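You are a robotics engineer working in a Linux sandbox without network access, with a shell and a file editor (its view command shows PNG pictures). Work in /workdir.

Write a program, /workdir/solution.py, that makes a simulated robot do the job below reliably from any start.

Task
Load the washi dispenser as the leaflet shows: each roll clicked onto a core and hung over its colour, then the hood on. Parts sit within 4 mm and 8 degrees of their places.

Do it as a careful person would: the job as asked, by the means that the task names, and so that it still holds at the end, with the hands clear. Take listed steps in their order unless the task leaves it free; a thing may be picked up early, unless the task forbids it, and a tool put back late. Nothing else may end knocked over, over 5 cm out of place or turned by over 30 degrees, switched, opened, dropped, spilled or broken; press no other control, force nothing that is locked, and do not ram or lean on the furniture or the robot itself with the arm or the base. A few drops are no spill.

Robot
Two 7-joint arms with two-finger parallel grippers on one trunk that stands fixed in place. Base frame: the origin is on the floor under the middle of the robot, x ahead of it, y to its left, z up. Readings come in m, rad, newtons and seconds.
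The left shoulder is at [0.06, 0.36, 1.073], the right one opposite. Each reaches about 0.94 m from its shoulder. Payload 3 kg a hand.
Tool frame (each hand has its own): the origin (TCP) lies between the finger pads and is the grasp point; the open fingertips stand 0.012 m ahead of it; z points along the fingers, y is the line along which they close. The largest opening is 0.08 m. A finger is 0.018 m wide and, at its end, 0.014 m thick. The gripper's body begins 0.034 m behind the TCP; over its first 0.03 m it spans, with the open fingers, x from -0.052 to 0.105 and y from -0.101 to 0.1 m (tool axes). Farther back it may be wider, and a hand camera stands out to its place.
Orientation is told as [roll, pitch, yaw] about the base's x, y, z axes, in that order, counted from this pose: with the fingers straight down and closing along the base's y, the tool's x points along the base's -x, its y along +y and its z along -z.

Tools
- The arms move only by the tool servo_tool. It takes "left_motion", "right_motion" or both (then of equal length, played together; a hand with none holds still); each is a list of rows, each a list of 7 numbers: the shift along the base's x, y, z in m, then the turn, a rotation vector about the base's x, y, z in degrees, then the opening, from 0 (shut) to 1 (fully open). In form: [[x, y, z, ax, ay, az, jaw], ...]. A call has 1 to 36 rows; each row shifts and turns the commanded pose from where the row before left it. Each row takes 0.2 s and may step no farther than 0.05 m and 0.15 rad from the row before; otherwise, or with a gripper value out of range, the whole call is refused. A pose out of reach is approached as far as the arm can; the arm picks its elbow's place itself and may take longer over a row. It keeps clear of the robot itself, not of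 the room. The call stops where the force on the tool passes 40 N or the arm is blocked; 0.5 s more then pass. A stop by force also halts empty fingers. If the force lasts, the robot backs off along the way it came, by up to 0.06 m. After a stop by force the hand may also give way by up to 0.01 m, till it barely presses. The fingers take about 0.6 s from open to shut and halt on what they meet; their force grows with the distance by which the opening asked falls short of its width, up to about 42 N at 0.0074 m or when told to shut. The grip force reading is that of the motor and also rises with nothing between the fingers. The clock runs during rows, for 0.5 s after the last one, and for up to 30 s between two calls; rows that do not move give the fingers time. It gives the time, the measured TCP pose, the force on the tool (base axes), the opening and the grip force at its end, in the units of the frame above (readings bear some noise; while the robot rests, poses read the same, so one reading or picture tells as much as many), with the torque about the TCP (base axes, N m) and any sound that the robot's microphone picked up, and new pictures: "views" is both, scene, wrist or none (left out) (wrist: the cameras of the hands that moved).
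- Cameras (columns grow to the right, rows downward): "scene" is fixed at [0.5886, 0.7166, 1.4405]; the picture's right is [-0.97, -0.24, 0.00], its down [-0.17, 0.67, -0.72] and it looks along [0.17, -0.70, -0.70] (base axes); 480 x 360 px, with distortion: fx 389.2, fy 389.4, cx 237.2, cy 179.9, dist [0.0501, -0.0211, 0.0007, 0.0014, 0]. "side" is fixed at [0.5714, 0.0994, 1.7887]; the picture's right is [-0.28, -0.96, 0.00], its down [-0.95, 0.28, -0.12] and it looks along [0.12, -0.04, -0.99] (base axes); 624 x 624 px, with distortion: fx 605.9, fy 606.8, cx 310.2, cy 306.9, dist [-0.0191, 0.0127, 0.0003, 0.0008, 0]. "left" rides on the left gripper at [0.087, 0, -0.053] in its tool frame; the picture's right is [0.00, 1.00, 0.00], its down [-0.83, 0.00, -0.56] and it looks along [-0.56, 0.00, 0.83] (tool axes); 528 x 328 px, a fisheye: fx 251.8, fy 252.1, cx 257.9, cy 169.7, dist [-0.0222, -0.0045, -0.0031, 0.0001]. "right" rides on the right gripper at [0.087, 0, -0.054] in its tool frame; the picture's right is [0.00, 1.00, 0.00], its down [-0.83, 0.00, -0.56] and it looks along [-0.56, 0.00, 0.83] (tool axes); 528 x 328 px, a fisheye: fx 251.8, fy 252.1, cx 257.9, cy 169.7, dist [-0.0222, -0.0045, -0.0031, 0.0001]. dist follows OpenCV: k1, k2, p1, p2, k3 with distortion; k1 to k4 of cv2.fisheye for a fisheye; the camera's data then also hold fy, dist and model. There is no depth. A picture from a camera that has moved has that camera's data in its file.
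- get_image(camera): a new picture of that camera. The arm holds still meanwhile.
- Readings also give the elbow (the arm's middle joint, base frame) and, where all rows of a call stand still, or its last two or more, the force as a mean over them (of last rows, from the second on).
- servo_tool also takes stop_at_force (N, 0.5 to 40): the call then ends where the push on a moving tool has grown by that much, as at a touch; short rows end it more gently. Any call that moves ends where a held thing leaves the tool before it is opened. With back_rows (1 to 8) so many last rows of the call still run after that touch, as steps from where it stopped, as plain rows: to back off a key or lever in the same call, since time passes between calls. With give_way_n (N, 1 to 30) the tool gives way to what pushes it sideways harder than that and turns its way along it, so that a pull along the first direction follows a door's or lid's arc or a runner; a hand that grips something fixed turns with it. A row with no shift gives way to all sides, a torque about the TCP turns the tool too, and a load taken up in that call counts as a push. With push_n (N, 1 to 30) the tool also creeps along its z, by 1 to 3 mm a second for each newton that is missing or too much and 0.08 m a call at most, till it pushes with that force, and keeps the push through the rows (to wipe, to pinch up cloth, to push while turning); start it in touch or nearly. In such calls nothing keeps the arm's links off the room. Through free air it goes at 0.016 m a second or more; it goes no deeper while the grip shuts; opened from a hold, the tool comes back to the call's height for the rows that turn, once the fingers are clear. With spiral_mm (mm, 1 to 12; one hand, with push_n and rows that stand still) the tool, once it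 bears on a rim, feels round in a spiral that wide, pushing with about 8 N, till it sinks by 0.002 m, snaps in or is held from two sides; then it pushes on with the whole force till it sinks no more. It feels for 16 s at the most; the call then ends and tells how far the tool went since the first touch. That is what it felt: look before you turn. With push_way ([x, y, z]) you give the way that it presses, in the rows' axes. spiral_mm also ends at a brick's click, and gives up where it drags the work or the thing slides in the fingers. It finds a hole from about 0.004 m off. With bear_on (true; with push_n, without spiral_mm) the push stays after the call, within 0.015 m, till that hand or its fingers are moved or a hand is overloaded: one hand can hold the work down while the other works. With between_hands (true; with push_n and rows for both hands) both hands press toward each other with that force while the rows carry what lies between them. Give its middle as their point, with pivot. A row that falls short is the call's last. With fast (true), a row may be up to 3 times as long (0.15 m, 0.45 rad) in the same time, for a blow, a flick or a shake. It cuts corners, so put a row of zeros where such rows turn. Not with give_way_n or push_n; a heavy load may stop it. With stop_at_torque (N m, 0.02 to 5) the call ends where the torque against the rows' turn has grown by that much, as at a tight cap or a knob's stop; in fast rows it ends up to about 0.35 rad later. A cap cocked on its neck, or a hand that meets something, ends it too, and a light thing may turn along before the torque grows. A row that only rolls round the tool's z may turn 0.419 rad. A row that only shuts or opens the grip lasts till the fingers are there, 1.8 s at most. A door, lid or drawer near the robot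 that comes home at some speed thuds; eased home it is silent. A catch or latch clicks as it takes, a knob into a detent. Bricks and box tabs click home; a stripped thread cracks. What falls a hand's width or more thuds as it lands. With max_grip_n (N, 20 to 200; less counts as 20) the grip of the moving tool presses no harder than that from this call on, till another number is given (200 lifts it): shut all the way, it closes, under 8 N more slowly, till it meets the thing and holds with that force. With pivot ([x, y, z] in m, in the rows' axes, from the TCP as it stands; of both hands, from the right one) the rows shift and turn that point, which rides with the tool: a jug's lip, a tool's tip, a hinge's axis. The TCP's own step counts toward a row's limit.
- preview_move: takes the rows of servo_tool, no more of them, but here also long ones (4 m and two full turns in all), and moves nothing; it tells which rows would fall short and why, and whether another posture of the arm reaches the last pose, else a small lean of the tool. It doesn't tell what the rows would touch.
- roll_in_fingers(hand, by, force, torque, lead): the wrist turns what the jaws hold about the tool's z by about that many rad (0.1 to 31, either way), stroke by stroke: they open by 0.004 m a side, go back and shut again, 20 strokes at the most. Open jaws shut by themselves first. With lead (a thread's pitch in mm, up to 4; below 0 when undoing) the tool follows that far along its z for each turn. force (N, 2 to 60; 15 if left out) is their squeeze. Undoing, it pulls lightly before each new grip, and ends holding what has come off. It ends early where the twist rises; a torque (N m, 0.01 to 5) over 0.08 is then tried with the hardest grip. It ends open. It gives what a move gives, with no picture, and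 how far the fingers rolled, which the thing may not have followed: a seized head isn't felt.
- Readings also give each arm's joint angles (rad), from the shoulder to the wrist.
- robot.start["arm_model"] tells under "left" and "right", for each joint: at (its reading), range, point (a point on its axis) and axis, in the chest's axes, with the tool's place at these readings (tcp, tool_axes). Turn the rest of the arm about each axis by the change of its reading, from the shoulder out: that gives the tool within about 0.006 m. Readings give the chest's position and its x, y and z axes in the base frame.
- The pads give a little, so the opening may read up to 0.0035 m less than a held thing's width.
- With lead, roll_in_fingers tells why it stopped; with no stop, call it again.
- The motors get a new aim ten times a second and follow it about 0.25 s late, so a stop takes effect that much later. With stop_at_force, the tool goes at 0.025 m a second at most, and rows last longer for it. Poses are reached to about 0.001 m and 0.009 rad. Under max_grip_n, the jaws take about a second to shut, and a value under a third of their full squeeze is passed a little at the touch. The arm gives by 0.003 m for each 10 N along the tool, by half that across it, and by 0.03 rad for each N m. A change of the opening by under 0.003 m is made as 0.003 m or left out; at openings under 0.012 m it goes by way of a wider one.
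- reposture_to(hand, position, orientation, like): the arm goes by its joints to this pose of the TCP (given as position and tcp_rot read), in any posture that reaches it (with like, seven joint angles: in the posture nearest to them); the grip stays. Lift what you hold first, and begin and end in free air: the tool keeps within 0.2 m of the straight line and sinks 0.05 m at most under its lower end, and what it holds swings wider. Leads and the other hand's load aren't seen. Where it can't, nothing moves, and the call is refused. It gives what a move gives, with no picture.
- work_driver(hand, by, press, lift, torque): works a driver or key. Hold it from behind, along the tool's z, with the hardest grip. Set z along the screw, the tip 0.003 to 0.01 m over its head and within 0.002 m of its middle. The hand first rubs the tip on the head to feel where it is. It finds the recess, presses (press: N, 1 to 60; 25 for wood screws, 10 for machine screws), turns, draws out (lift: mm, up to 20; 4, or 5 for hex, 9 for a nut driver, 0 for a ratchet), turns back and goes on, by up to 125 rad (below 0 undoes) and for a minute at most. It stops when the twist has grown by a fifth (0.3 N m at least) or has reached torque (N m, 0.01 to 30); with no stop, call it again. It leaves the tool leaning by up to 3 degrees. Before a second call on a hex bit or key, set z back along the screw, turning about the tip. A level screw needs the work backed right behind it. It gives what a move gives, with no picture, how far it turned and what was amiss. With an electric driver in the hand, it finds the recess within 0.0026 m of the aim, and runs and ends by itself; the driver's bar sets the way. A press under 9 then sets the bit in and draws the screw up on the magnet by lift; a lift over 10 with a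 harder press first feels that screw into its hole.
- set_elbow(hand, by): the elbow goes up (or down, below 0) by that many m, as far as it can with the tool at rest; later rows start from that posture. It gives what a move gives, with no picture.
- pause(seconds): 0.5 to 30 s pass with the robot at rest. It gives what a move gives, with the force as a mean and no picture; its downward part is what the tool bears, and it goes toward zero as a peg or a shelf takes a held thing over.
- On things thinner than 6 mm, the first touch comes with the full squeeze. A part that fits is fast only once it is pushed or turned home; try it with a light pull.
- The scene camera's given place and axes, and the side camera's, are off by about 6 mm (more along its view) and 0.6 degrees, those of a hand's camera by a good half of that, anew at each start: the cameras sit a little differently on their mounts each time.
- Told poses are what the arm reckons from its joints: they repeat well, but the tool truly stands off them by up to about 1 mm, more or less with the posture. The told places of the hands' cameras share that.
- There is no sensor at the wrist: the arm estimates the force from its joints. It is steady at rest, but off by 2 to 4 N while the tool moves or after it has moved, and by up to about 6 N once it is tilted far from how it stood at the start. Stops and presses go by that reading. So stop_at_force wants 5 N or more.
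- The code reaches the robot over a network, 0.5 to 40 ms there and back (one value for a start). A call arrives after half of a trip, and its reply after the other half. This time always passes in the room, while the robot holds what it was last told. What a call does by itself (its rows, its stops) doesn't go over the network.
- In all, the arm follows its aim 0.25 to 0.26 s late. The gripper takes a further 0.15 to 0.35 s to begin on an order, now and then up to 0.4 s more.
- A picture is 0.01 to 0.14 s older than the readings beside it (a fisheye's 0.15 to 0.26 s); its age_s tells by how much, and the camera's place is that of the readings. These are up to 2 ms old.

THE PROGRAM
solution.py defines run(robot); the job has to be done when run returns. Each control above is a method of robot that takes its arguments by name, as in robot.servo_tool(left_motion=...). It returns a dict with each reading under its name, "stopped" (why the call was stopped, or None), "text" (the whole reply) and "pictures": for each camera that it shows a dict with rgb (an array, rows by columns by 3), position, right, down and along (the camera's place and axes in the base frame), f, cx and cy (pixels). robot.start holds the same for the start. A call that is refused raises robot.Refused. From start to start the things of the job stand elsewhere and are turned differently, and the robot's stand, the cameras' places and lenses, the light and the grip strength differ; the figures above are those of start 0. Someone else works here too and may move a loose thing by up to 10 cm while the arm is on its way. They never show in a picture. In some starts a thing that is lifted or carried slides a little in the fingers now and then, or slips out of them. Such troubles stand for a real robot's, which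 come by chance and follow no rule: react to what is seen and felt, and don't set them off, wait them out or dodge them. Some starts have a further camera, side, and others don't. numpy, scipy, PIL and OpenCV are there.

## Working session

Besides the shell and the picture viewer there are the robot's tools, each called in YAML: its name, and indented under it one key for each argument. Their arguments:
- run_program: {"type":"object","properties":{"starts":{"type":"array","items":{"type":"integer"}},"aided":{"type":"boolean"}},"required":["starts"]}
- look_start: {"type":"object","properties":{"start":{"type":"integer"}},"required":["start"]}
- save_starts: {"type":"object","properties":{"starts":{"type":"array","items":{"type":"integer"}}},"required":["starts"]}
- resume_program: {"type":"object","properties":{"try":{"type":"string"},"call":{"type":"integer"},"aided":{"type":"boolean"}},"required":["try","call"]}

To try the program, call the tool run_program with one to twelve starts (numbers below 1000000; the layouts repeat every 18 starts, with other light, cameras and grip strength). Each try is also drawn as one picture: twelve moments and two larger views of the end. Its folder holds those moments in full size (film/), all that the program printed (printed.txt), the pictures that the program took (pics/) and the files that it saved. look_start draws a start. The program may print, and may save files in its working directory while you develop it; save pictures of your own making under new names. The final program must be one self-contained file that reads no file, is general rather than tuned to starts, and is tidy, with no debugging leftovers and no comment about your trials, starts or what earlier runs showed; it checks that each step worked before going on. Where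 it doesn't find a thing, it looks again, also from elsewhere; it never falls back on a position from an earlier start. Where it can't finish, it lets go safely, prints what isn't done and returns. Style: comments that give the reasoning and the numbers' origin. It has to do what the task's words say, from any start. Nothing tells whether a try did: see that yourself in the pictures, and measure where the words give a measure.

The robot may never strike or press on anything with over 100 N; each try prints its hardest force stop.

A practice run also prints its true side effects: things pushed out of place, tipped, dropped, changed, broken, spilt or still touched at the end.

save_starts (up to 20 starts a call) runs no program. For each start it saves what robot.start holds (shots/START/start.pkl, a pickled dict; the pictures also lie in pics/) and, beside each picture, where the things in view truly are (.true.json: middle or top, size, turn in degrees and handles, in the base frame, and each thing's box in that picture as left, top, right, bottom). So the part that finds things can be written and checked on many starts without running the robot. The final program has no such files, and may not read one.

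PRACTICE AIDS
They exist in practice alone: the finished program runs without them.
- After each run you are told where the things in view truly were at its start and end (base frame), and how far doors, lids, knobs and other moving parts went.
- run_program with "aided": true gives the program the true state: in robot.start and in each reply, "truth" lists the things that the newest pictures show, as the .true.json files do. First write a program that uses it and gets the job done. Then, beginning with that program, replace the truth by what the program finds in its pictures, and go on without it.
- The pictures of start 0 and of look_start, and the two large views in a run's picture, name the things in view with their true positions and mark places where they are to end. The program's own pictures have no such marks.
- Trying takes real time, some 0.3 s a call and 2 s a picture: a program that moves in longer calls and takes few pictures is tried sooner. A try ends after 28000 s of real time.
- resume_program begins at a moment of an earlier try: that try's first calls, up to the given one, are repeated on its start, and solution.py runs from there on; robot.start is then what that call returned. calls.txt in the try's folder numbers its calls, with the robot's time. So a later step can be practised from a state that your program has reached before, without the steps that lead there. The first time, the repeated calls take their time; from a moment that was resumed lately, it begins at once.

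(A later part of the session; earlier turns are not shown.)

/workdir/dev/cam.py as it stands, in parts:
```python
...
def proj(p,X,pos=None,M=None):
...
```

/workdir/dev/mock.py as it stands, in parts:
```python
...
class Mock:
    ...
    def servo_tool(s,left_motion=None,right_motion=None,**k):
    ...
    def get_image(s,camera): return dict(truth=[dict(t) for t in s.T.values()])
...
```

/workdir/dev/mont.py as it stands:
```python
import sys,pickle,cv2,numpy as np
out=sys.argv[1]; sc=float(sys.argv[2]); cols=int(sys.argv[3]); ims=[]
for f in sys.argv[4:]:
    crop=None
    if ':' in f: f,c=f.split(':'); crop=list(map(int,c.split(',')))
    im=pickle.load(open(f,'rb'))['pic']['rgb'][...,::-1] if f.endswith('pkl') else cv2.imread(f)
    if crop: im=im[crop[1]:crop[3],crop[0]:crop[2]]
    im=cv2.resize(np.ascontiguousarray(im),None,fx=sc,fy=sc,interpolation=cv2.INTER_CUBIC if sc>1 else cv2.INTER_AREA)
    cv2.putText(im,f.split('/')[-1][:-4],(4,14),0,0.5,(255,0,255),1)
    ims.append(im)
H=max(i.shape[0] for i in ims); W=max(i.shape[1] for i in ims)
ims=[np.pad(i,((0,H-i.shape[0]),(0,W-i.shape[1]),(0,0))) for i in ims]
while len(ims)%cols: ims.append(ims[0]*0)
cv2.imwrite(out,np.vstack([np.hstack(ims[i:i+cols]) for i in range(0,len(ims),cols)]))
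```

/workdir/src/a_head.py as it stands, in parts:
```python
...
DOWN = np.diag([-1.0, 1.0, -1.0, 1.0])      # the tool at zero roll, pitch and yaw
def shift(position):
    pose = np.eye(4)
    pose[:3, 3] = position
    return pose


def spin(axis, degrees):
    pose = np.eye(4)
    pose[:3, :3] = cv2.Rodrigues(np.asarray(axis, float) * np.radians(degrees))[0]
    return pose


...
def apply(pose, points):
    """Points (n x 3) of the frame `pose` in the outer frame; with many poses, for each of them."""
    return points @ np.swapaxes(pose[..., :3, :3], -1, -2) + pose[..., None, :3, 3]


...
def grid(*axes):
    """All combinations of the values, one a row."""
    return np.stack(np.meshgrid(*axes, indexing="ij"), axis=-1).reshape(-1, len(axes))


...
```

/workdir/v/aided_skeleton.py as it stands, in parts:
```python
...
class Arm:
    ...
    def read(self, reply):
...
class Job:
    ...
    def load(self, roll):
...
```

resume_program:
  try: "006_start0"
  call: 78
  aided: true

```text
start 0: the program ran to its end; ended at 137 s after 9 calls; force stops 0; side effects: none; picture: runs/007_start0/film.png
truly, at the start (base frame, m): tape core middle [0.69, 0.24, 0.79], turned 90.0 degrees; tape core middle [0.69, 0.318, 0.79], turned 90.0 degrees; tape core middle [0.69, 0.396, 0.79], turned 90.0 degrees; tape core middle [0.78, 0.24, 0.79], turned 90.0 degrees; tape core middle [0.78, 0.318, 0.79], turned 90.0 degrees; tape core middle [0.78, 0.396, 0.79], turned 90.0 degrees; dust hood middle [0.878, 0.101, 0.788], turned 58.0 degrees; red washi roll middle [0.855, -0.088, 0.756], turned 124.0 degrees; orange washi roll middle [0.674, -0.352, 0.747], turned -109.0 degrees; yellow washi roll middle [0.776, -0.146, 0.756], turned -117.0 degrees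; green washi roll middle [0.78, -0.246, 0.756], turned 90.0 degrees; blue washi roll middle [0.598, -0.209, 0.756], turned -77.0 degrees; purple washi roll middle [0.64, -0.013, 0.756], turned 176.0 degrees; washi dispenser middle [0.74, 0.075, 0.772], turned -90.0 degrees; loading board middle [0.74, 0.075, 0.76], turned -90.0 degrees
truly, at the end (base frame, m): tape core middle [0.69, 0.24, 0.79], turned 90.0 degrees; tape core middle [0.69, 0.318, 0.79], turned 90.0 degrees; tape core middle [0.69, 0.396, 0.79], turned 90.0 degrees; tape core middle [0.78, 0.24, 0.79], turned 90.0 degrees; tape core middle [0.78, 0.318, 0.79], turned 90.0 degrees; tape core middle [0.73, 0.154, 0.786], turned -177.0 degrees; dust hood middle [0.878, 0.101, 0.788], turned 58.0 degrees; red washi roll middle [0.73, 0.154, 0.786], turned -177.0 degrees; orange washi roll middle [0.674, -0.352, 0.747], turned -109.0 degrees; yellow washi roll middle [0.776, -0.146, 0.756], turned -117.0 degrees; green washi roll middle [0.78, -0.246, 0.756], turned 90.0 degrees; blue washi roll middle [0.598, -0.209, 0.756], turned -77.0 degrees; purple washi roll middle [0.64, -0.013, 0.756], turned 176.0 degrees; washi dispenser middle [0.734, 0.076, 0.772], turned -87.0 degrees; loading board middle [0.74, 0.075, 0.76], turned -90.0 degrees; dispenser leaflet middle [1.11, 0.104, 0.873], turned -95.0 degrees
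after feel [('red washi', [0.74, 0.153, 0.786], 180.0, 90), ('washi dis', [0.74, 0.075, 0.772], -90.0, 0)] ([0.7396, 0.1531, 0.7895], [0.6, 0.7, 0.9], 0.0424, 42.0)
open [('red washi', [0.73, 0.154, 0.786], -177.0, 90), ('washi dis', [0.734, 0.076, 0.772], -87.0, 0)] ([0.7396, 0.1531, 0.7894], [0.5, 0.8, 0.6], 0.0644, 0.0)
up [('red washi', [0.73, 0.154, 0.786], -177.0, 90), ('washi dis', [0.734, 0.076, 0.772], -87.0, 0)] ([0.739, 0.1533, 0.7993], [0.4, 0.0, 0.1], 0.0644, 0.1)
up [('red washi', [0.73, 0.154, 0.786], -177.0, 90), ('washi dis', [0.734, 0.076, 0.772], -87.0, 0)] ([0.7395, 0.1532, 0.8089], [0.7, 0.7, 0.2], 0.0644, 0.1)
up [('red washi', [0.73, 0.154, 0.786], -177.0, 90), ('washi dis', [0.734, 0.076, 0.772], -87.0, 0)] ([0.7394, 0.1539, 0.8384], [0.5, 0.2, -0.1], 0.0644, 0.0)
```

```bash
cd /workdir && cat > solution.py <<'E'
import pickle
def run(robot):
    n=[0]
    def show(tag,o=None):
        p=robot.get_image(camera='left'); n[0]+=1
        pickle.dump(dict(pic=p['pictures']['left']),open(f'x{n[0]:02d}.pkl','wb'))
        print(tag,[(t['name'][:9],t['centre'],t['yaw'],t['tilt']) for t in p['truth'] if t['name'] in('washi dispenser','red washi roll')], o and (o['left_position'],o['left_ft_force'],o['left_grip_width'],o['left_gripper_force']))
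    show('after feel',robot.start)
    for j in (0.55,0.6,0.65,0.72,0.8,0.9,1.0):
        o=robot.servo_tool(left_motion=[[0,0,0,0,0,0,j]]); show(f'open {j}',o)
E
```

```text
(no output)
```

resume_program:
  try: "006_start0"
  call: 78
  aided: true

```text
start 0: the program ran to its end; ended at 142 s after 15 calls; force stops 0; side effects: none; picture: runs/008_start0/film.png
truly, at the start (base frame, m): tape core middle [0.69, 0.24, 0.79], turned 90.0 degrees; tape core middle [0.69, 0.318, 0.79], turned 90.0 degrees; tape core middle [0.69, 0.396, 0.79], turned 90.0 degrees; tape core middle [0.78, 0.24, 0.79], turned 90.0 degrees; tape core middle [0.78, 0.318, 0.79], turned 90.0 degrees; tape core middle [0.78, 0.396, 0.79], turned 90.0 degrees; dust hood middle [0.878, 0.101, 0.788], turned 58.0 degrees; red washi roll middle [0.855, -0.088, 0.756], turned 124.0 degrees; orange washi roll middle [0.674, -0.352, 0.747], turned -109.0 degrees; yellow washi roll middle [0.776, -0.146, 0.756], turned -117.0 degrees; green washi roll middle [0.78, -0.246, 0.756], turned 90.0 degrees; blue washi roll middle [0.598, -0.209, 0.756], turned -77.0 degrees; purple washi roll middle [0.64, -0.013, 0.756], turned 176.0 degrees; washi dispenser middle [0.74, 0.075, 0.772], turned -90.0 degrees; loading board middle [0.74, 0.075, 0.76], turned -90.0 degrees
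truly, at the end (base frame, m): tape core middle [0.69, 0.24, 0.79], turned 90.0 degrees; tape core middle [0.69, 0.318, 0.79], turned 90.0 degrees; tape core middle [0.69, 0.396, 0.79], turned 90.0 degrees; tape core middle [0.78, 0.24, 0.79], turned 90.0 degrees; tape core middle [0.78, 0.318, 0.79], turned 90.0 degrees; tape core middle [0.739, 0.153, 0.786], turned -180.0 degrees; dust hood middle [0.878, 0.101, 0.788], turned 58.0 degrees; red washi roll middle [0.739, 0.153, 0.786], turned -180.0 degrees; orange washi roll middle [0.674, -0.352, 0.747], turned -109.0 degrees; yellow washi roll middle [0.776, -0.146, 0.756], turned -117.0 degrees; green washi roll middle [0.78, -0.246, 0.756], turned 90.0 degrees; blue washi roll middle [0.598, -0.209, 0.756], turned -77.0 degrees; purple washi roll middle [0.64, -0.013, 0.756], turned 176.0 degrees; loading board middle [0.74, 0.075, 0.76], turned -90.0 degrees; washi dispenser middle [0.739, 0.076, 0.772], turned -90.0 degrees; dispenser leaflet middle [1.11, 0.104, 0.873], turned -95.0 degrees
after feel [('red washi', [0.74, 0.153, 0.786], 180.0, 90), ('washi dis', [0.74, 0.075, 0.772], -90.0, 0)] ([0.7396, 0.1531, 0.7895], [0.6, 0.7, 0.9], 0.0424, 42.0)
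open 0.55 [('red washi', [0.739, 0.153, 0.786], -180.0, 90), ('washi dis', [0.739, 0.076, 0.772], -90.0, 0)] ([0.7394, 0.1531, 0.7896], [-1.0, 0.7, 0.5], 0.0446, 0.7)
open 0.6 [('red washi', [0.739, 0.153, 0.786], -180.0, 90), ('washi dis', [0.739, 0.076, 0.772], -90.0, 0)] ([0.7393, 0.1533, 0.789], [0.2, 0.5, 0.1], 0.0476, 0.0)
open 0.65 [('red washi', [0.739, 0.153, 0.786], -180.0, 90), ('washi dis', [0.739, 0.076, 0.772], -90.0, 0)] ([0.7393, 0.1533, 0.789], [0.2, 0.6, 0.1], 0.0516, 0.0)
open 0.72 [('red washi', [0.739, 0.153, 0.786], -180.0, 90), ('washi dis', [0.739, 0.076, 0.772], -90.0, 0)] ([0.7392, 0.1533, 0.789], [0.2, 0.6, 0.2], 0.0576, 0.0)
open 0.8 [('red washi', [0.739, 0.153, 0.786], -180.0, 90), ('washi dis', [0.739, 0.076, 0.772], -90.0, 0)] ([0.7393, 0.1533, 0.789], [0.2, 0.5, 0.1], 0.0636, 0.1)
open 0.9 [('red washi', [0.739, 0.153, 0.786], -180.0, 90), ('washi dis', [0.739, 0.076, 0.772], -90.0, 0)] ([0.7393, 0.1533, 0.789], [0.2, 0.6, 0.1], 0.0716, 0.1)
open 1.0 [('red washi', [0.739, 0.153, 0.786], -180.0, 90), ('washi dis', [0.739, 0.076, 0.772], -90.0, 0)] ([0.7392, 0.1533, 0.789], [0.2, 0.5, 0.2], 0.0796, 0.1)
```

```bash
cd /workdir && python3 - <<'E'
import pickle,glob
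for f in sorted(glob.glob('runs/006_start2/v*.pkl')):
    d=pickle.load(open(f,'rb')); print(f[-8:-4],d['cam'],d['tag'],d['colour'],d['tool'][:3,3].round(3),d['width'])
print({k:(v if k!='rgb' else v.shape) for k,v in d['pic'].items()})
E
python3 dev/mont.py v/m.png 1 3 runs/006_start2/v00{1,2,3,4,5,6,7,8,9}.pkl runs/006_start2/v01{0,1,2}.pkl
```

```text
v001 left survey red [0.5  0.2  1.12] 0.0801
v002 right survey red [ 0.5  -0.2   1.12] 0.0801
v003 left look_survey red [0.606 0.335 0.953] 0.0801
v004 left look_survey red [0.606 0.115 0.953] 0.0801
v005 left look_survey red [0.61  0.058 0.873] 0.0801
v006 left look_survey red [0.57  0.1   0.884] 0.0801
v007 left look_survey red [0.633 0.109 0.874] 0.0801
v008 right look_survey red [ 0.606 -0.305  0.953] 0.0801
v009 right look_survey red [ 0.606 -0.095  0.954] 0.0801
v010 right look_survey red [0.61  0.092 0.874] 0.0801
v011 right look_survey red [0.57  0.049 0.884] 0.0801
v012 right look_survey red [0.634 0.041 0.874] 0.0801
v013 left pick_press_give_core red [0.77  0.096 0.818] 0.064
v014 left carry_press_give_core red [0.68  0.396 0.846] 0.0411
v015 left pick_set_down_stand red [0.679 0.398 0.847] 0.0642
v016 left carry_set_down_stand red [ 0.539 -0.007  0.821] 0.0432
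v017 left pick_hang red [ 0.54  -0.004  0.829] 0.0642
v018 left carry_hang red [0.64  0.153 0.837] 0.0424
v019 left hang orange [0.64  0.153 0.844] 0.0634
v020 left pick_press_give_core orange [ 0.549 -0.235  0.818] 0.0634
v021 left carry_press_give_core orange [0.59  0.396 0.845] 0.0408
v022 left pick_set_down_stand orange [0.59  0.398 0.847] 0.0637
v023 left carry_set_down_stand orange [ 0.54  -0.008  0.821] 0.0429
v024 left pick_hang orange [ 0.54  -0.004  0.829] 0.064
v025 left carry_hang orange [0.64  0.122 0.837] 0.0426
v026 left hang yellow [0.639 0.122 0.844] 0.0637
v027 right pick_press_give_core yellow [ 0.659 -0.178  0.82 ] 0.064
v028 right carry_press_give_core yellow [0.59  0.238 0.847] 0.0406
v029 right pick_set_down_stand yellow [0.588 0.24  0.847] 0.0637
v030 right carry_set_down_stand yellow [ 0.541 -0.027  0.821] 0.0432
v031 left pick_hang yellow [ 0.54  -0.025  0.829] 0.0637
v032 left carry_hang yellow [0.64  0.09  0.837] 0.0424
v033 left hang green [0.64  0.09  0.844] 0.0634
v034 right pick_press_give_core green [ 0.675 -0.247  0.82 ] 0.0642
v035 right pick_press_give_core green [ 0.7   -0.2    0.821] 0.0642
v036 right pick_press_give_core green [ 0.707 -0.187  0.822] 0.0642
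v037 right carry_press_give_core green [0.587 0.314 0.848] 0.0408
v038 right pick_set_down_stand green [0.588 0.316 0.847] 0.064
v039 right carry_set_down_stand green [ 0.539 -0.007  0.821] 0.0432
v040 left pick_hang green [ 0.541 -0.005  0.829] 0.0634
v041 left carry_hang green [0.64  0.06  0.838] 0.0424
v042 left hang blue [0.639 0.059 0.844] 0.0634
v043 left pick_press_give_core blue [0.558 0.099 0.82 ] 0.0634
v044 left carry_press_give_core blue [0.678 0.319 0.847] 0.0406
v045 left pick_set_down_stand blue [0.68  0.32  0.847] 0.0637
v046 left carry_set_down_stand blue [ 0.54  -0.027  0.821] 0.0432
v047 left pick_hang blue [ 0.54  -0.025  0.829] 0.0642
v048 left carry_hang blue [0.64  0.029 0.837] 0.0424
v049 left hang purple [0.641 0.029 0.844] 0.0634
v050 right pick_press_give_core purple [ 0.598 -0.381  0.812] 0.0642
v051 right carry_press_give_core purple [0.677 0.238 0.849] 0.0408
v052 left pick_set_down_stand purple [0.681 0.242 0.847] 0.0634
v053 left carry_set_down_stand purple [ 0.54  -0.027  0.821] 0.0429
v054 left pick_hang purple [ 0.54  -0.025  0.829] 0.064
v055 left carry_hang purple [ 0.64  -0.003  0.838] 0.0424
v056 left hang hood [ 0.639 -0.002  0.844] 0.0634
v057 right look_cover hood [ 0.802 -0.118  0.89 ] 0.064
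v058 right look_cover hood [ 0.802 -0.147  0.89 ] 0.064
v059 right pick_cover hood [ 0.823 -0.133  0.877] 0.046
v060 right carry_cover hood [0.64  0.075 0.897] 0.0192
v061 right cover hood [0.64  0.076 0.897] 0.0192
v062 right cover hood [0.64  0.076 0.847] 0.0192
v063 right cover hood [0.639 0.076 0.884] 0.0463
v064 right look_cover hood [0.619 0.09  0.9  ] 0.0463
v065 right look_cover hood [0.619 0.06  0.901] 0.0463
{'position': array([0.5475, 0.0096, 0.954 ]), 'right': array([-5.751e-01,  8.181e-01,  3.000e-04]), 'down': array([0.6771, 0.4757, 0.5614]), 'along': array([ 0.4592,  0.323 , -0.8275]), 'f': 251.8, 'cx': 257.9, 'cy': 169.7, 'fy': 252.1, 'dist': array([-0.0222, -0.0045, -0.0031,  0.0001]), 'model': 'fisheye', 'age_s': 0.21, 'rgb': (328, 528, 3)}
```

View /workdir/v/m.png

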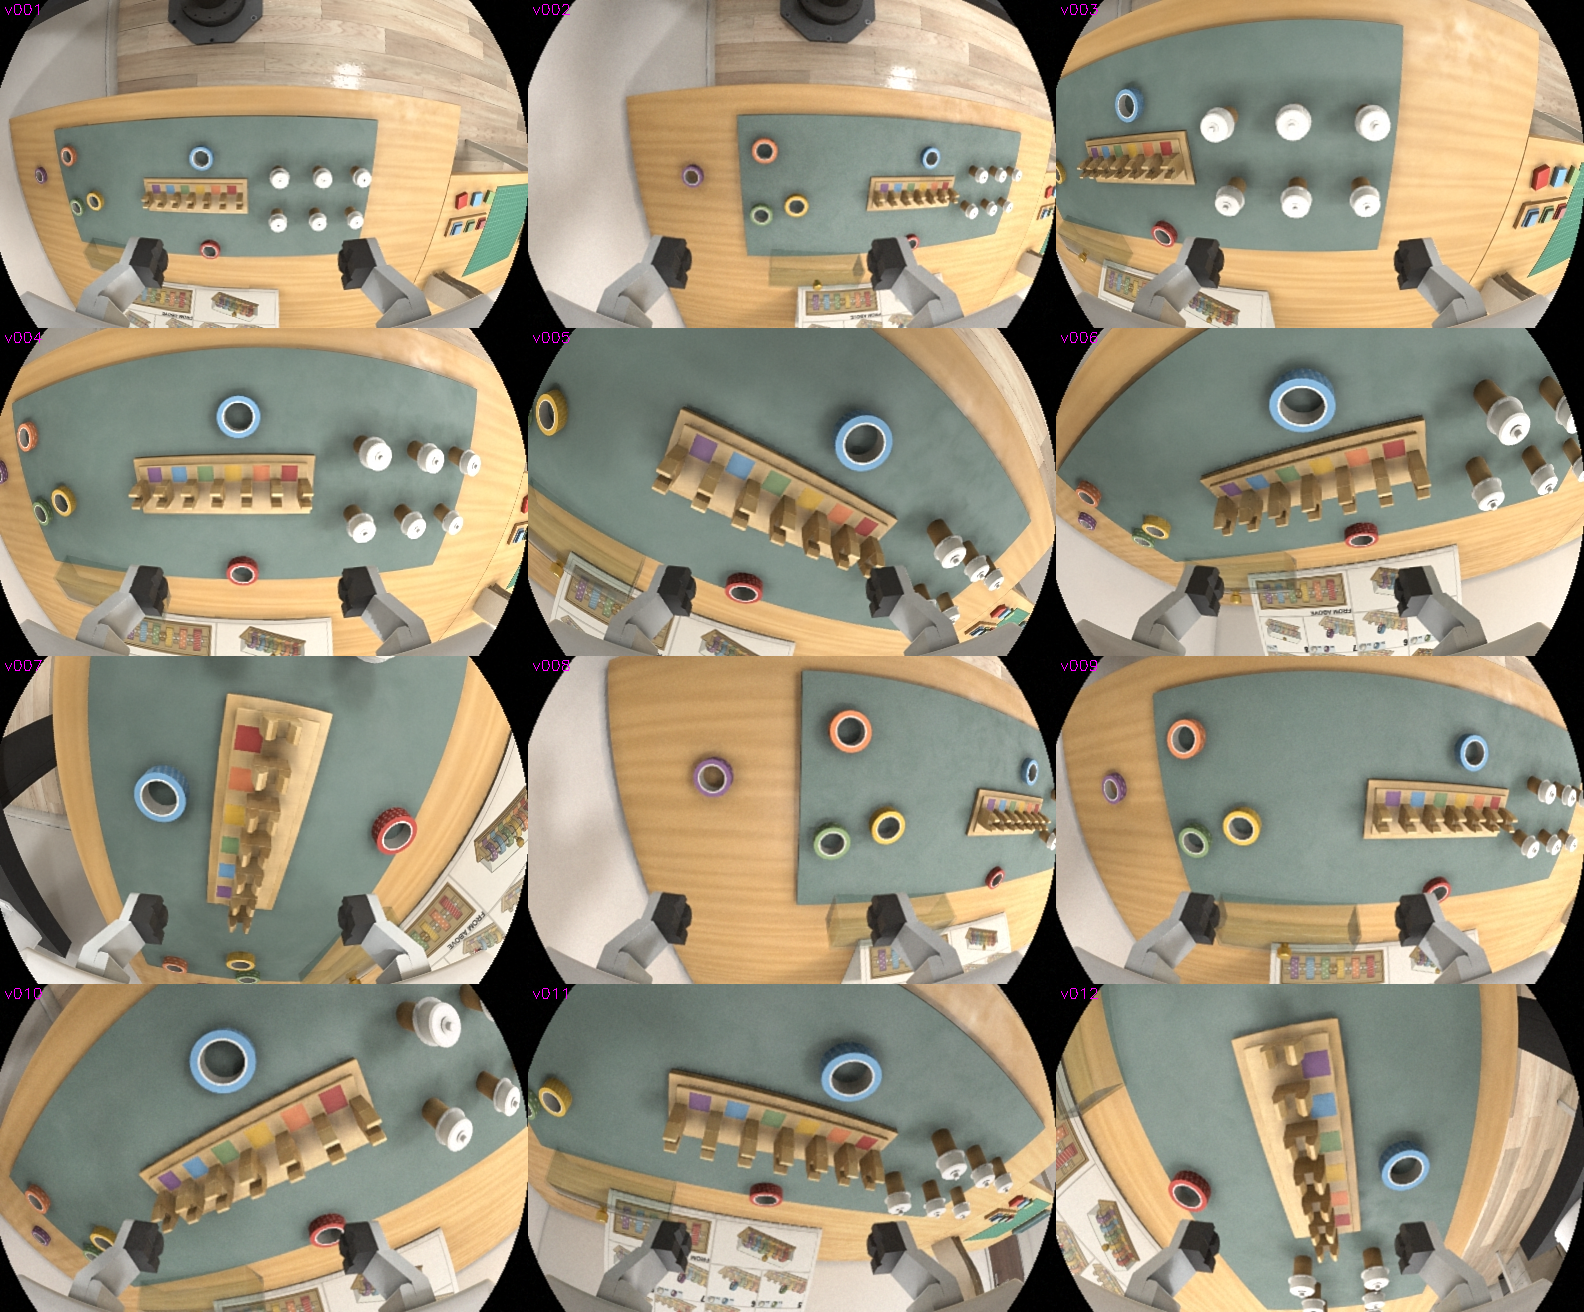

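```bash
cd /workdir && python3 dev/mont.py v/m.png 1 3 runs/006_start2/v0{13,14,15,16,17,18,19,34,36,37,45,55}.pkl;  python3 dev/mont.py v/m2.png 1 3 runs/006_start2/v0{57,58,59,60,62,63,64,65}.pkl runs/006_start0/v023.pkl runs/006_start1/v037.pkl runs/006_start3/v021.pkl runs/006_start5/v057.pkl
```

```text
(no output)
```

View /workdir/v/m.png

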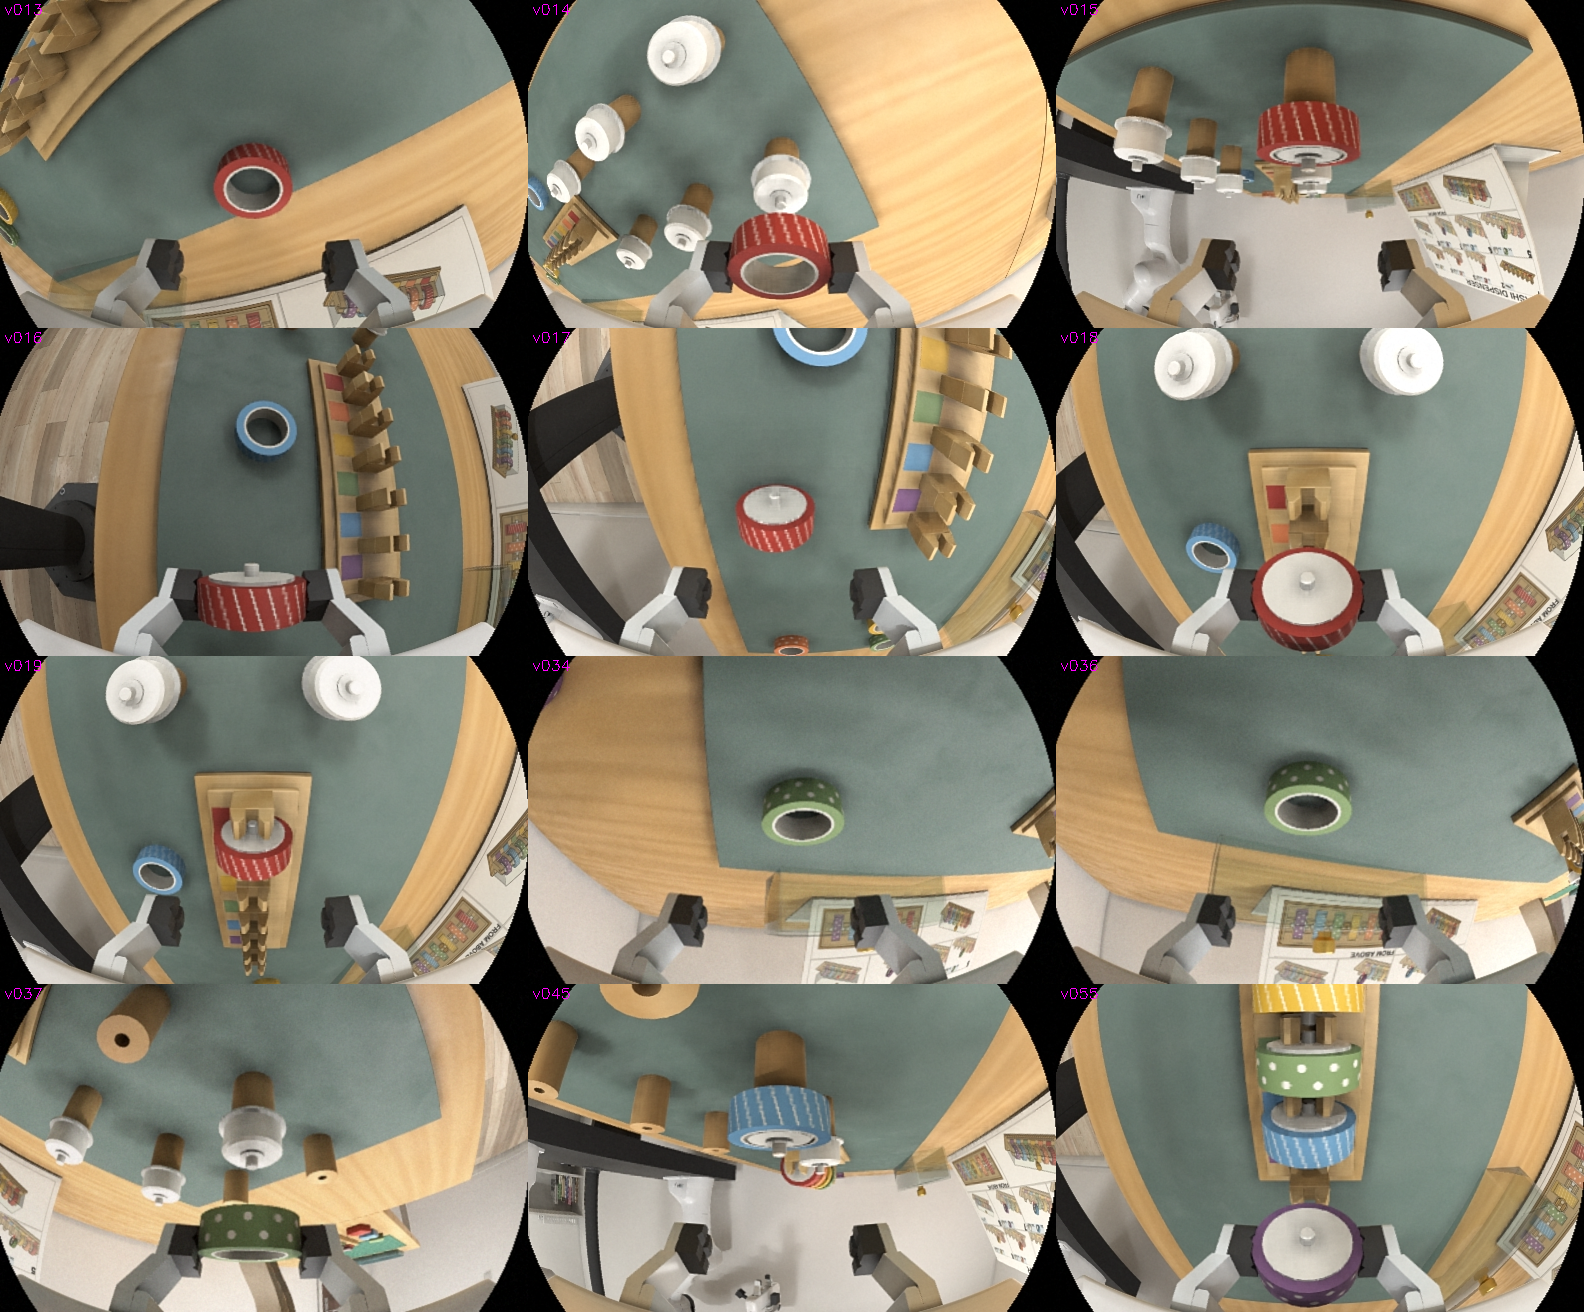

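View /workdir/v/m2.png

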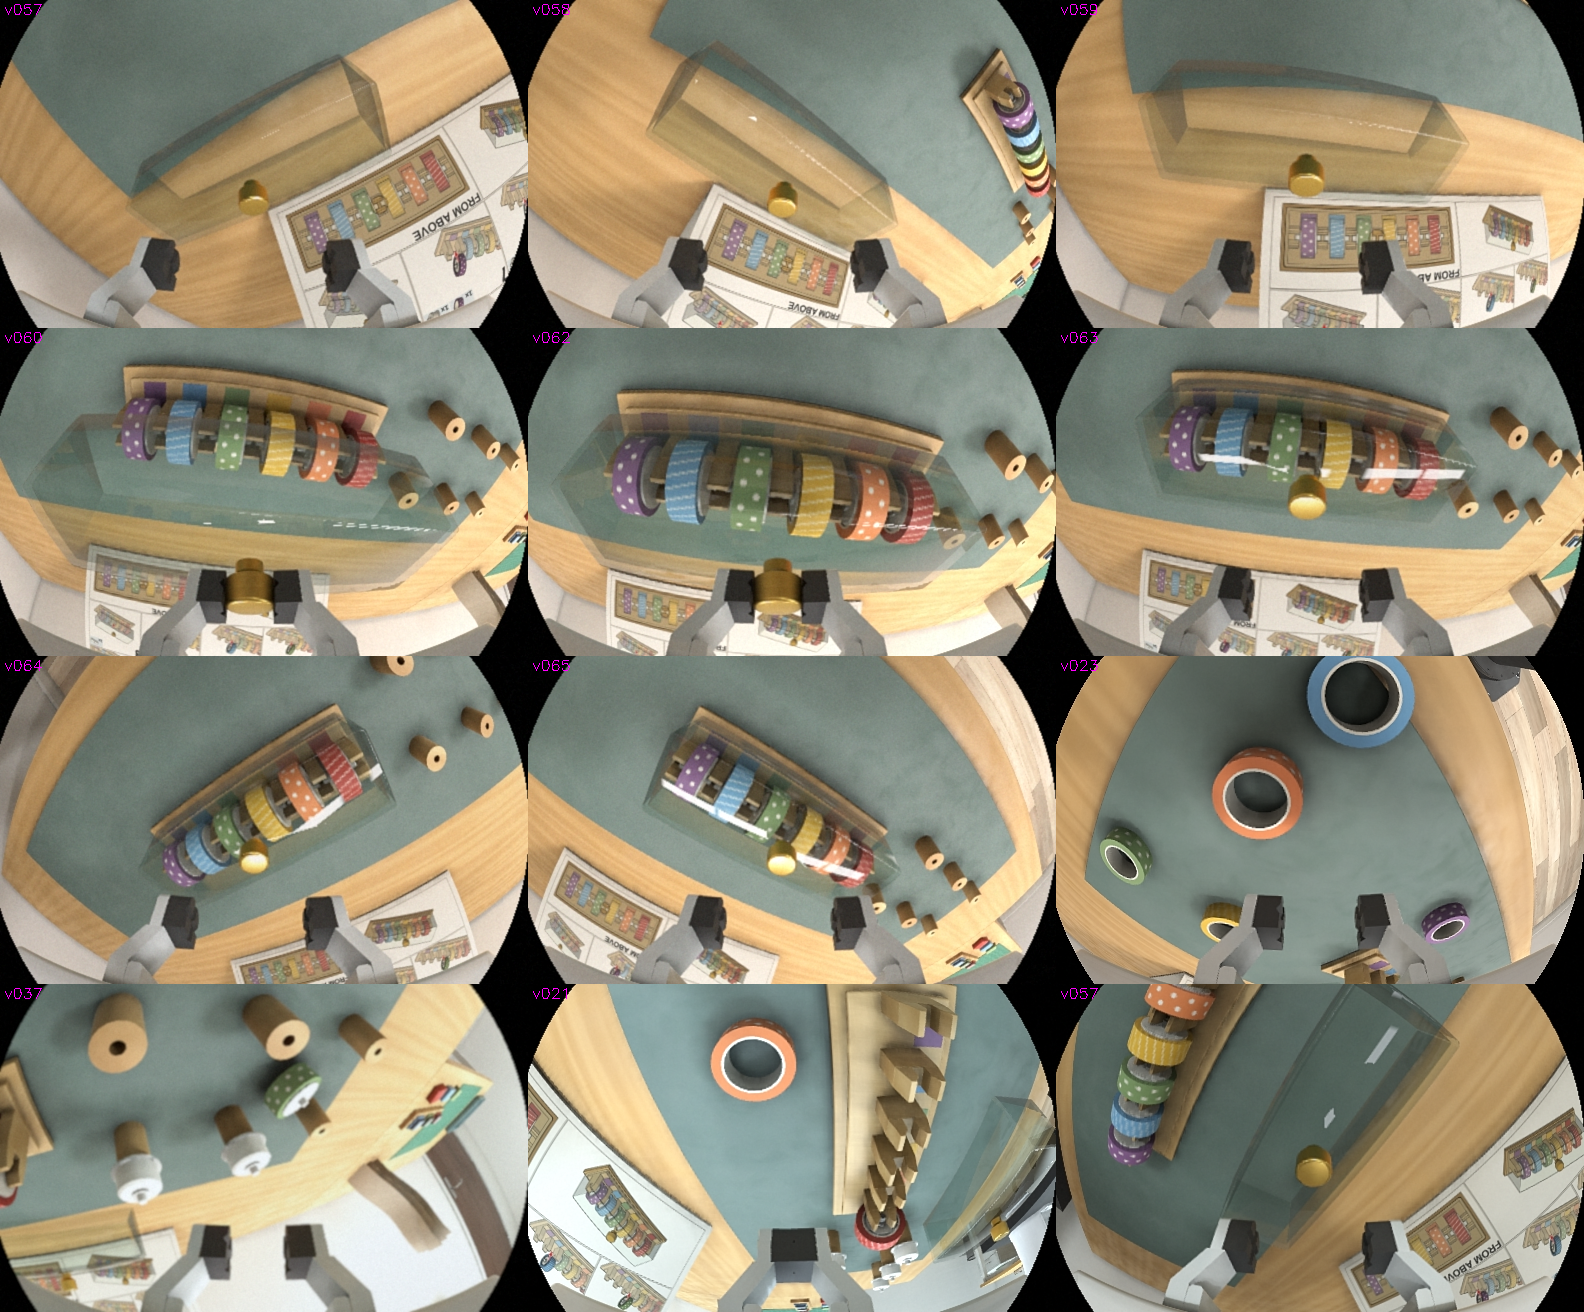

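```bash
cd /workdir && cat > dev/colstat.py <<'E'
import sys,glob,pickle,json,numpy as np,cv2
sys.path.insert(0,'dev'); from cam import *
import matplotlib; matplotlib.use('Agg'); import matplotlib.pyplot as plt
E
python3 -c "import matplotlib; print(matplotlib.__version__)"; python3 - <<'E'
import sys,glob,pickle,json,numpy as np,cv2
sys.path.insert(0,'/workdir/dev'); from cam import *
for s in range(6):
  for cam in('left','right'):
    out=[]
    for f in sorted(glob.glob(f'/workdir/runs/006_start{s}/v*.pkl')):
        d=load(f)
        if d['cam']!=cam: continue
        b=[t for t in d['truth'] if t['name']=='loading board']
        if not b: continue
        c=b[0]['centre']; g=np.array([[c[0]+x,c[1]+y,0.749] for x in np.arange(-.14,.14,.01) for y in np.arange(-.34,.34,.01)])
        uv=proj(d['pic'],g); ok=(uv[:,0]>60)&(uv[:,0]<468)&(uv[:,1]>0)&(uv[:,1]<235)
        px=d['pic']['rgb'][uv[ok,1].astype(int),uv[ok,0].astype(int)].astype(float)+1
        px=px[px[:,1]>px[:,0]*1.08]
        if len(px)<50: continue
        out.append([np.median(px[:,1]),np.median(np.log(px[:,0]/px[:,1])),np.median(np.log(px[:,2]/px[:,1]))])
    out=np.array(out); print(s,cam,len(out),'mean',out.mean(0).round(3),'std',out.std(0).round(3),'G range',out[:,0].min(),out[:,0].max())
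E
```

```text
0 left 12 mean [ 1.21167e+02 -1.46000e-01 -5.10000e-02] std [9.072e+00 4.000e-03 4.000e-03] G range 102.0 135.0
0 right 9 mean [ 1.38556e+02 -1.12000e-01 -6.30000e-02] std [7.69e+00 3.00e-03 4.00e-03] G range 122.0 154.0
1 left 16 mean [ 1.05812e+02 -8.50000e-02 -8.60000e-02] std [6.543e+00 2.000e-03 3.000e-03] G range 94.0 116.0
1 right 20 mean [ 1.3015e+02 -1.2600e-01 -5.6000e-02] std [1.5875e+01 6.0000e-03 3.0000e-03] G range 87.0 144.0
2 left 38 mean [ 1.26947e+02 -1.17000e-01 -7.40000e-02] std [1.1006e+01 4.0000e-03 3.0000e-03] G range 99.0 144.0
2 right 26 mean [ 1.39365e+02 -1.03000e-01 -6.80000e-02] std [1.4138e+01 8.0000e-03 8.0000e-03] G range 107.0 158.0
3 left 13 mean [ 1.08077e+02 -1.58000e-01 -5.30000e-02] std [1.0491e+01 2.0000e-03 3.0000e-03] G range 84.0 121.0
3 right 8 mean [ 1.475e+02 -1.860e-01 -1.200e-02] std [1.1576e+01 3.0000e-03 3.0000e-03] G range 122.0 164.0
4 left 54 mean [ 1.05222e+02 -1.17000e-01 -5.30000e-02] std [7.329e+00 6.000e-03 6.000e-03] G range 86.0 122.0
4 right 13 mean [ 1.235e+02 -1.110e-01 -5.800e-02] std [9.79e+00 4.00e-03 4.00e-03] G range 107.0 142.0
5 left 43 mean [ 1.04186e+02 -1.57000e-01 -7.00000e-02] std [9.655e+00 7.000e-03 7.000e-03] G range 81.0 130.0
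5 right 20 mean [ 9.3825e+01 -8.7000e-02 -1.0800e-01] std [9.425e+00 3.000e-03 5.000e-03] G range 78.0 112.0Traceback (most recent call last):
  File "<string>", line 1, in <module>
    import matplotlib; print(matplotlib.__version__)
    ^^^^^^^^^^^^^^^^^
ModuleNotFoundError: No module named 'matplotlib'
```

```bash
cd /workdir && python3 dev/mont.py v/m.png 0.75 4 $(for i in $(seq 0 17); do echo shots/$i/pics/000_left.png; done) shots/3/pics/000_right.png shots/7/pics/000_right.png
```

```text
(no output)
```

View /workdir/v/m.png

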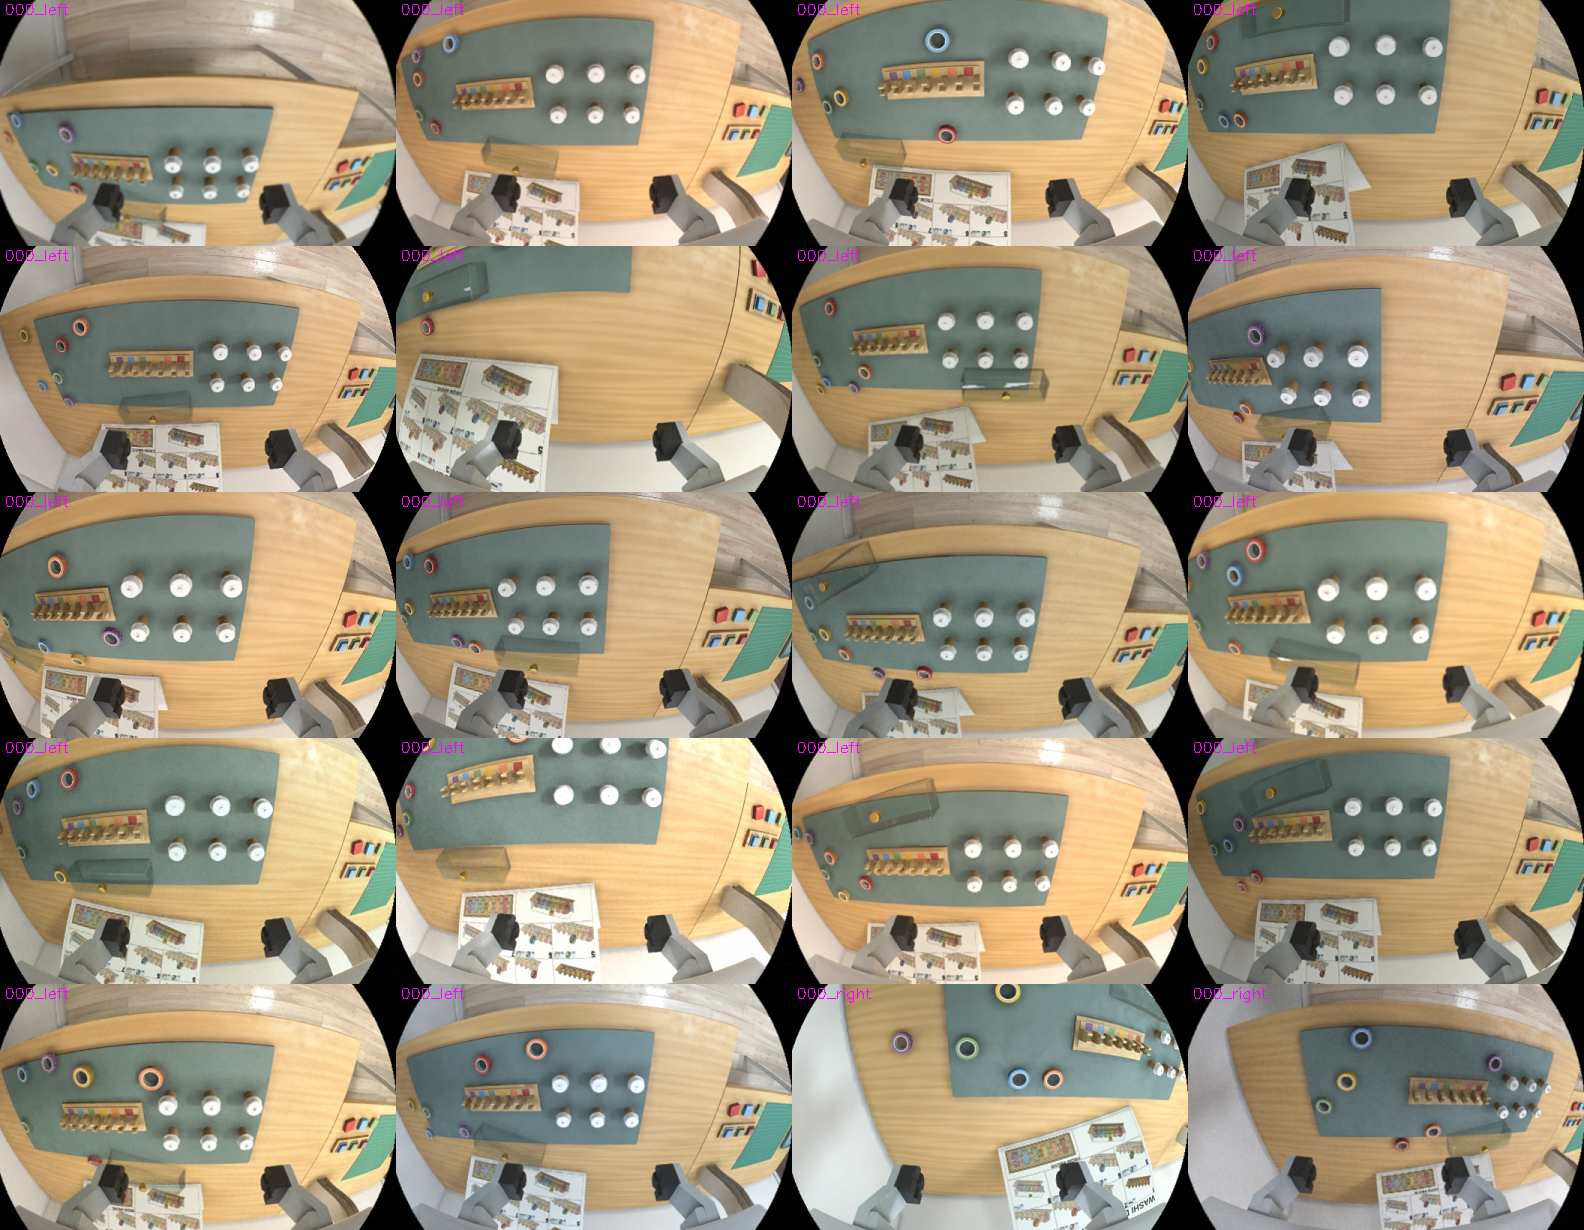

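```bash
cd /workdir && cat > dev/obs.py <<'E'
import numpy as np
exec(open('src/a_head.py').read())
NOM=np.eye(4); NOM[:3,:3]=np.array([[0,1,0],[-0.8268,0,-0.5625],[-0.5625,0,0.8268]]).T; NOM[:3,3]=(0.0867,0,-0.0534)
def nudge(v):
    T=shift(v[:3]); T[:3,:3]=Rotation.from_rotvec(v[3:]).as_matrix(); return T
def proj(c):
    r=np.hypot(c[:,0],c[:,1]); return 252*c[:,:2]*(np.arctan2(r,c[:,2])/r)[:,None]
def tool(yaw,lean,reach,roll=0,pt=(0,0,0)):
    t=spin(Z,yaw)@spin(X,roll)@spin(Y,lean)@DOWN; cam=t@NOM
    return shift(np.array(pt)-reach*cam[:3,2]-cam[:3,3])@t
P=grid((-.037,.037),(-.1,-.03,.03,.1),(0.007,)); 
B=grid((-.155,.155),(-.3,-.1,.1,.3),(0,))
def cov(views,tn=0.4e-3,rn=0.0015):
    n=len(views); sig=np.r_[[3e-3]*3,[0.006]*3,[1]*3,[1],np.tile([tn]*3+[rn]*3,n)]
    def f(v):
        D=shift(v[6:9])@spin(Z,np.degrees(v[9])); out=[]
        for i,t in enumerate(views):
            c=t@nudge(v[10+6*i:16+6*i])@NOM@nudge(v[:6])
            out.append(proj(apply(np.linalg.inv(c)@D,P)).ravel()/0.25)
        return np.concatenate(out+[v/sig])
    v=np.zeros(len(sig)); J=np.array([(f(v+1e-6*e)-f(v))/1e-6 for e in np.eye(len(v))]).T
    C=np.linalg.inv(J.T@J); s=np.sqrt(np.diag(C))
    # error of a point at the TCP (tool frame)
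    p=np.linalg.inv(NOM)[:3,3]; G=NOM[:3,:3]@np.hstack([np.eye(3),np.cross(np.eye(3),p).T])
    return 'tcp err mm',np.sqrt(np.diag(G@C[:6,:6]@G.T)).round(5)*1000,'rot deg',np.degrees(s[3:6]).round(2),'disp',(s[6:9]*1000).round(2)
for name,v in dict(
  now=[tool(0,15,.42),tool(0,8,.3),tool(30,0,.215),tool(-20,-20,.215),tool(-80,0,.215)],
  wide=[tool(0,15,.42),tool(0,8,.3),tool(30,35,.215),tool(-20,-25,.215),tool(-80,0,.215)],
  wide2=[tool(0,15,.42),tool(0,8,.3),tool(30,35,.2),tool(-20,-25,.2),tool(-80,30,.2),tool(-100,-15,.2)],
  roll=[tool(0,15,.42),tool(0,8,.3),tool(0,0,.2,30),tool(0,0,.2,-30),tool(-80,0,.2),tool(60,0,.2)],
  yaw=[tool(0,15,.42),tool(0,8,.3),tool(60,-15,.2),tool(0,35,.2),tool(-110,-15,.2)],
  ).items(): print(name,*cov(v))
E
python3 dev/obs.py
```

```text
now tcp err mm [0.36 0.42 1.13] rot deg [0.08 0.13 0.17] disp [0.34 0.35 1.11]
wide tcp err mm [0.36 0.43 0.72] rot deg [0.08 0.11 0.15] disp [0.32 0.42 0.7 ]
wide2 tcp err mm [0.28 0.31 0.51] rot deg [0.07 0.1  0.13] disp [0.25 0.27 0.5 ]
roll tcp err mm [0.3  0.3  0.57] rot deg [0.07 0.1  0.15] disp [0.28 0.26 0.57]
yaw tcp err mm [0.28 0.3  0.7 ] rot deg [0.08 0.1  0.16] disp [0.28 0.26 0.68]
```

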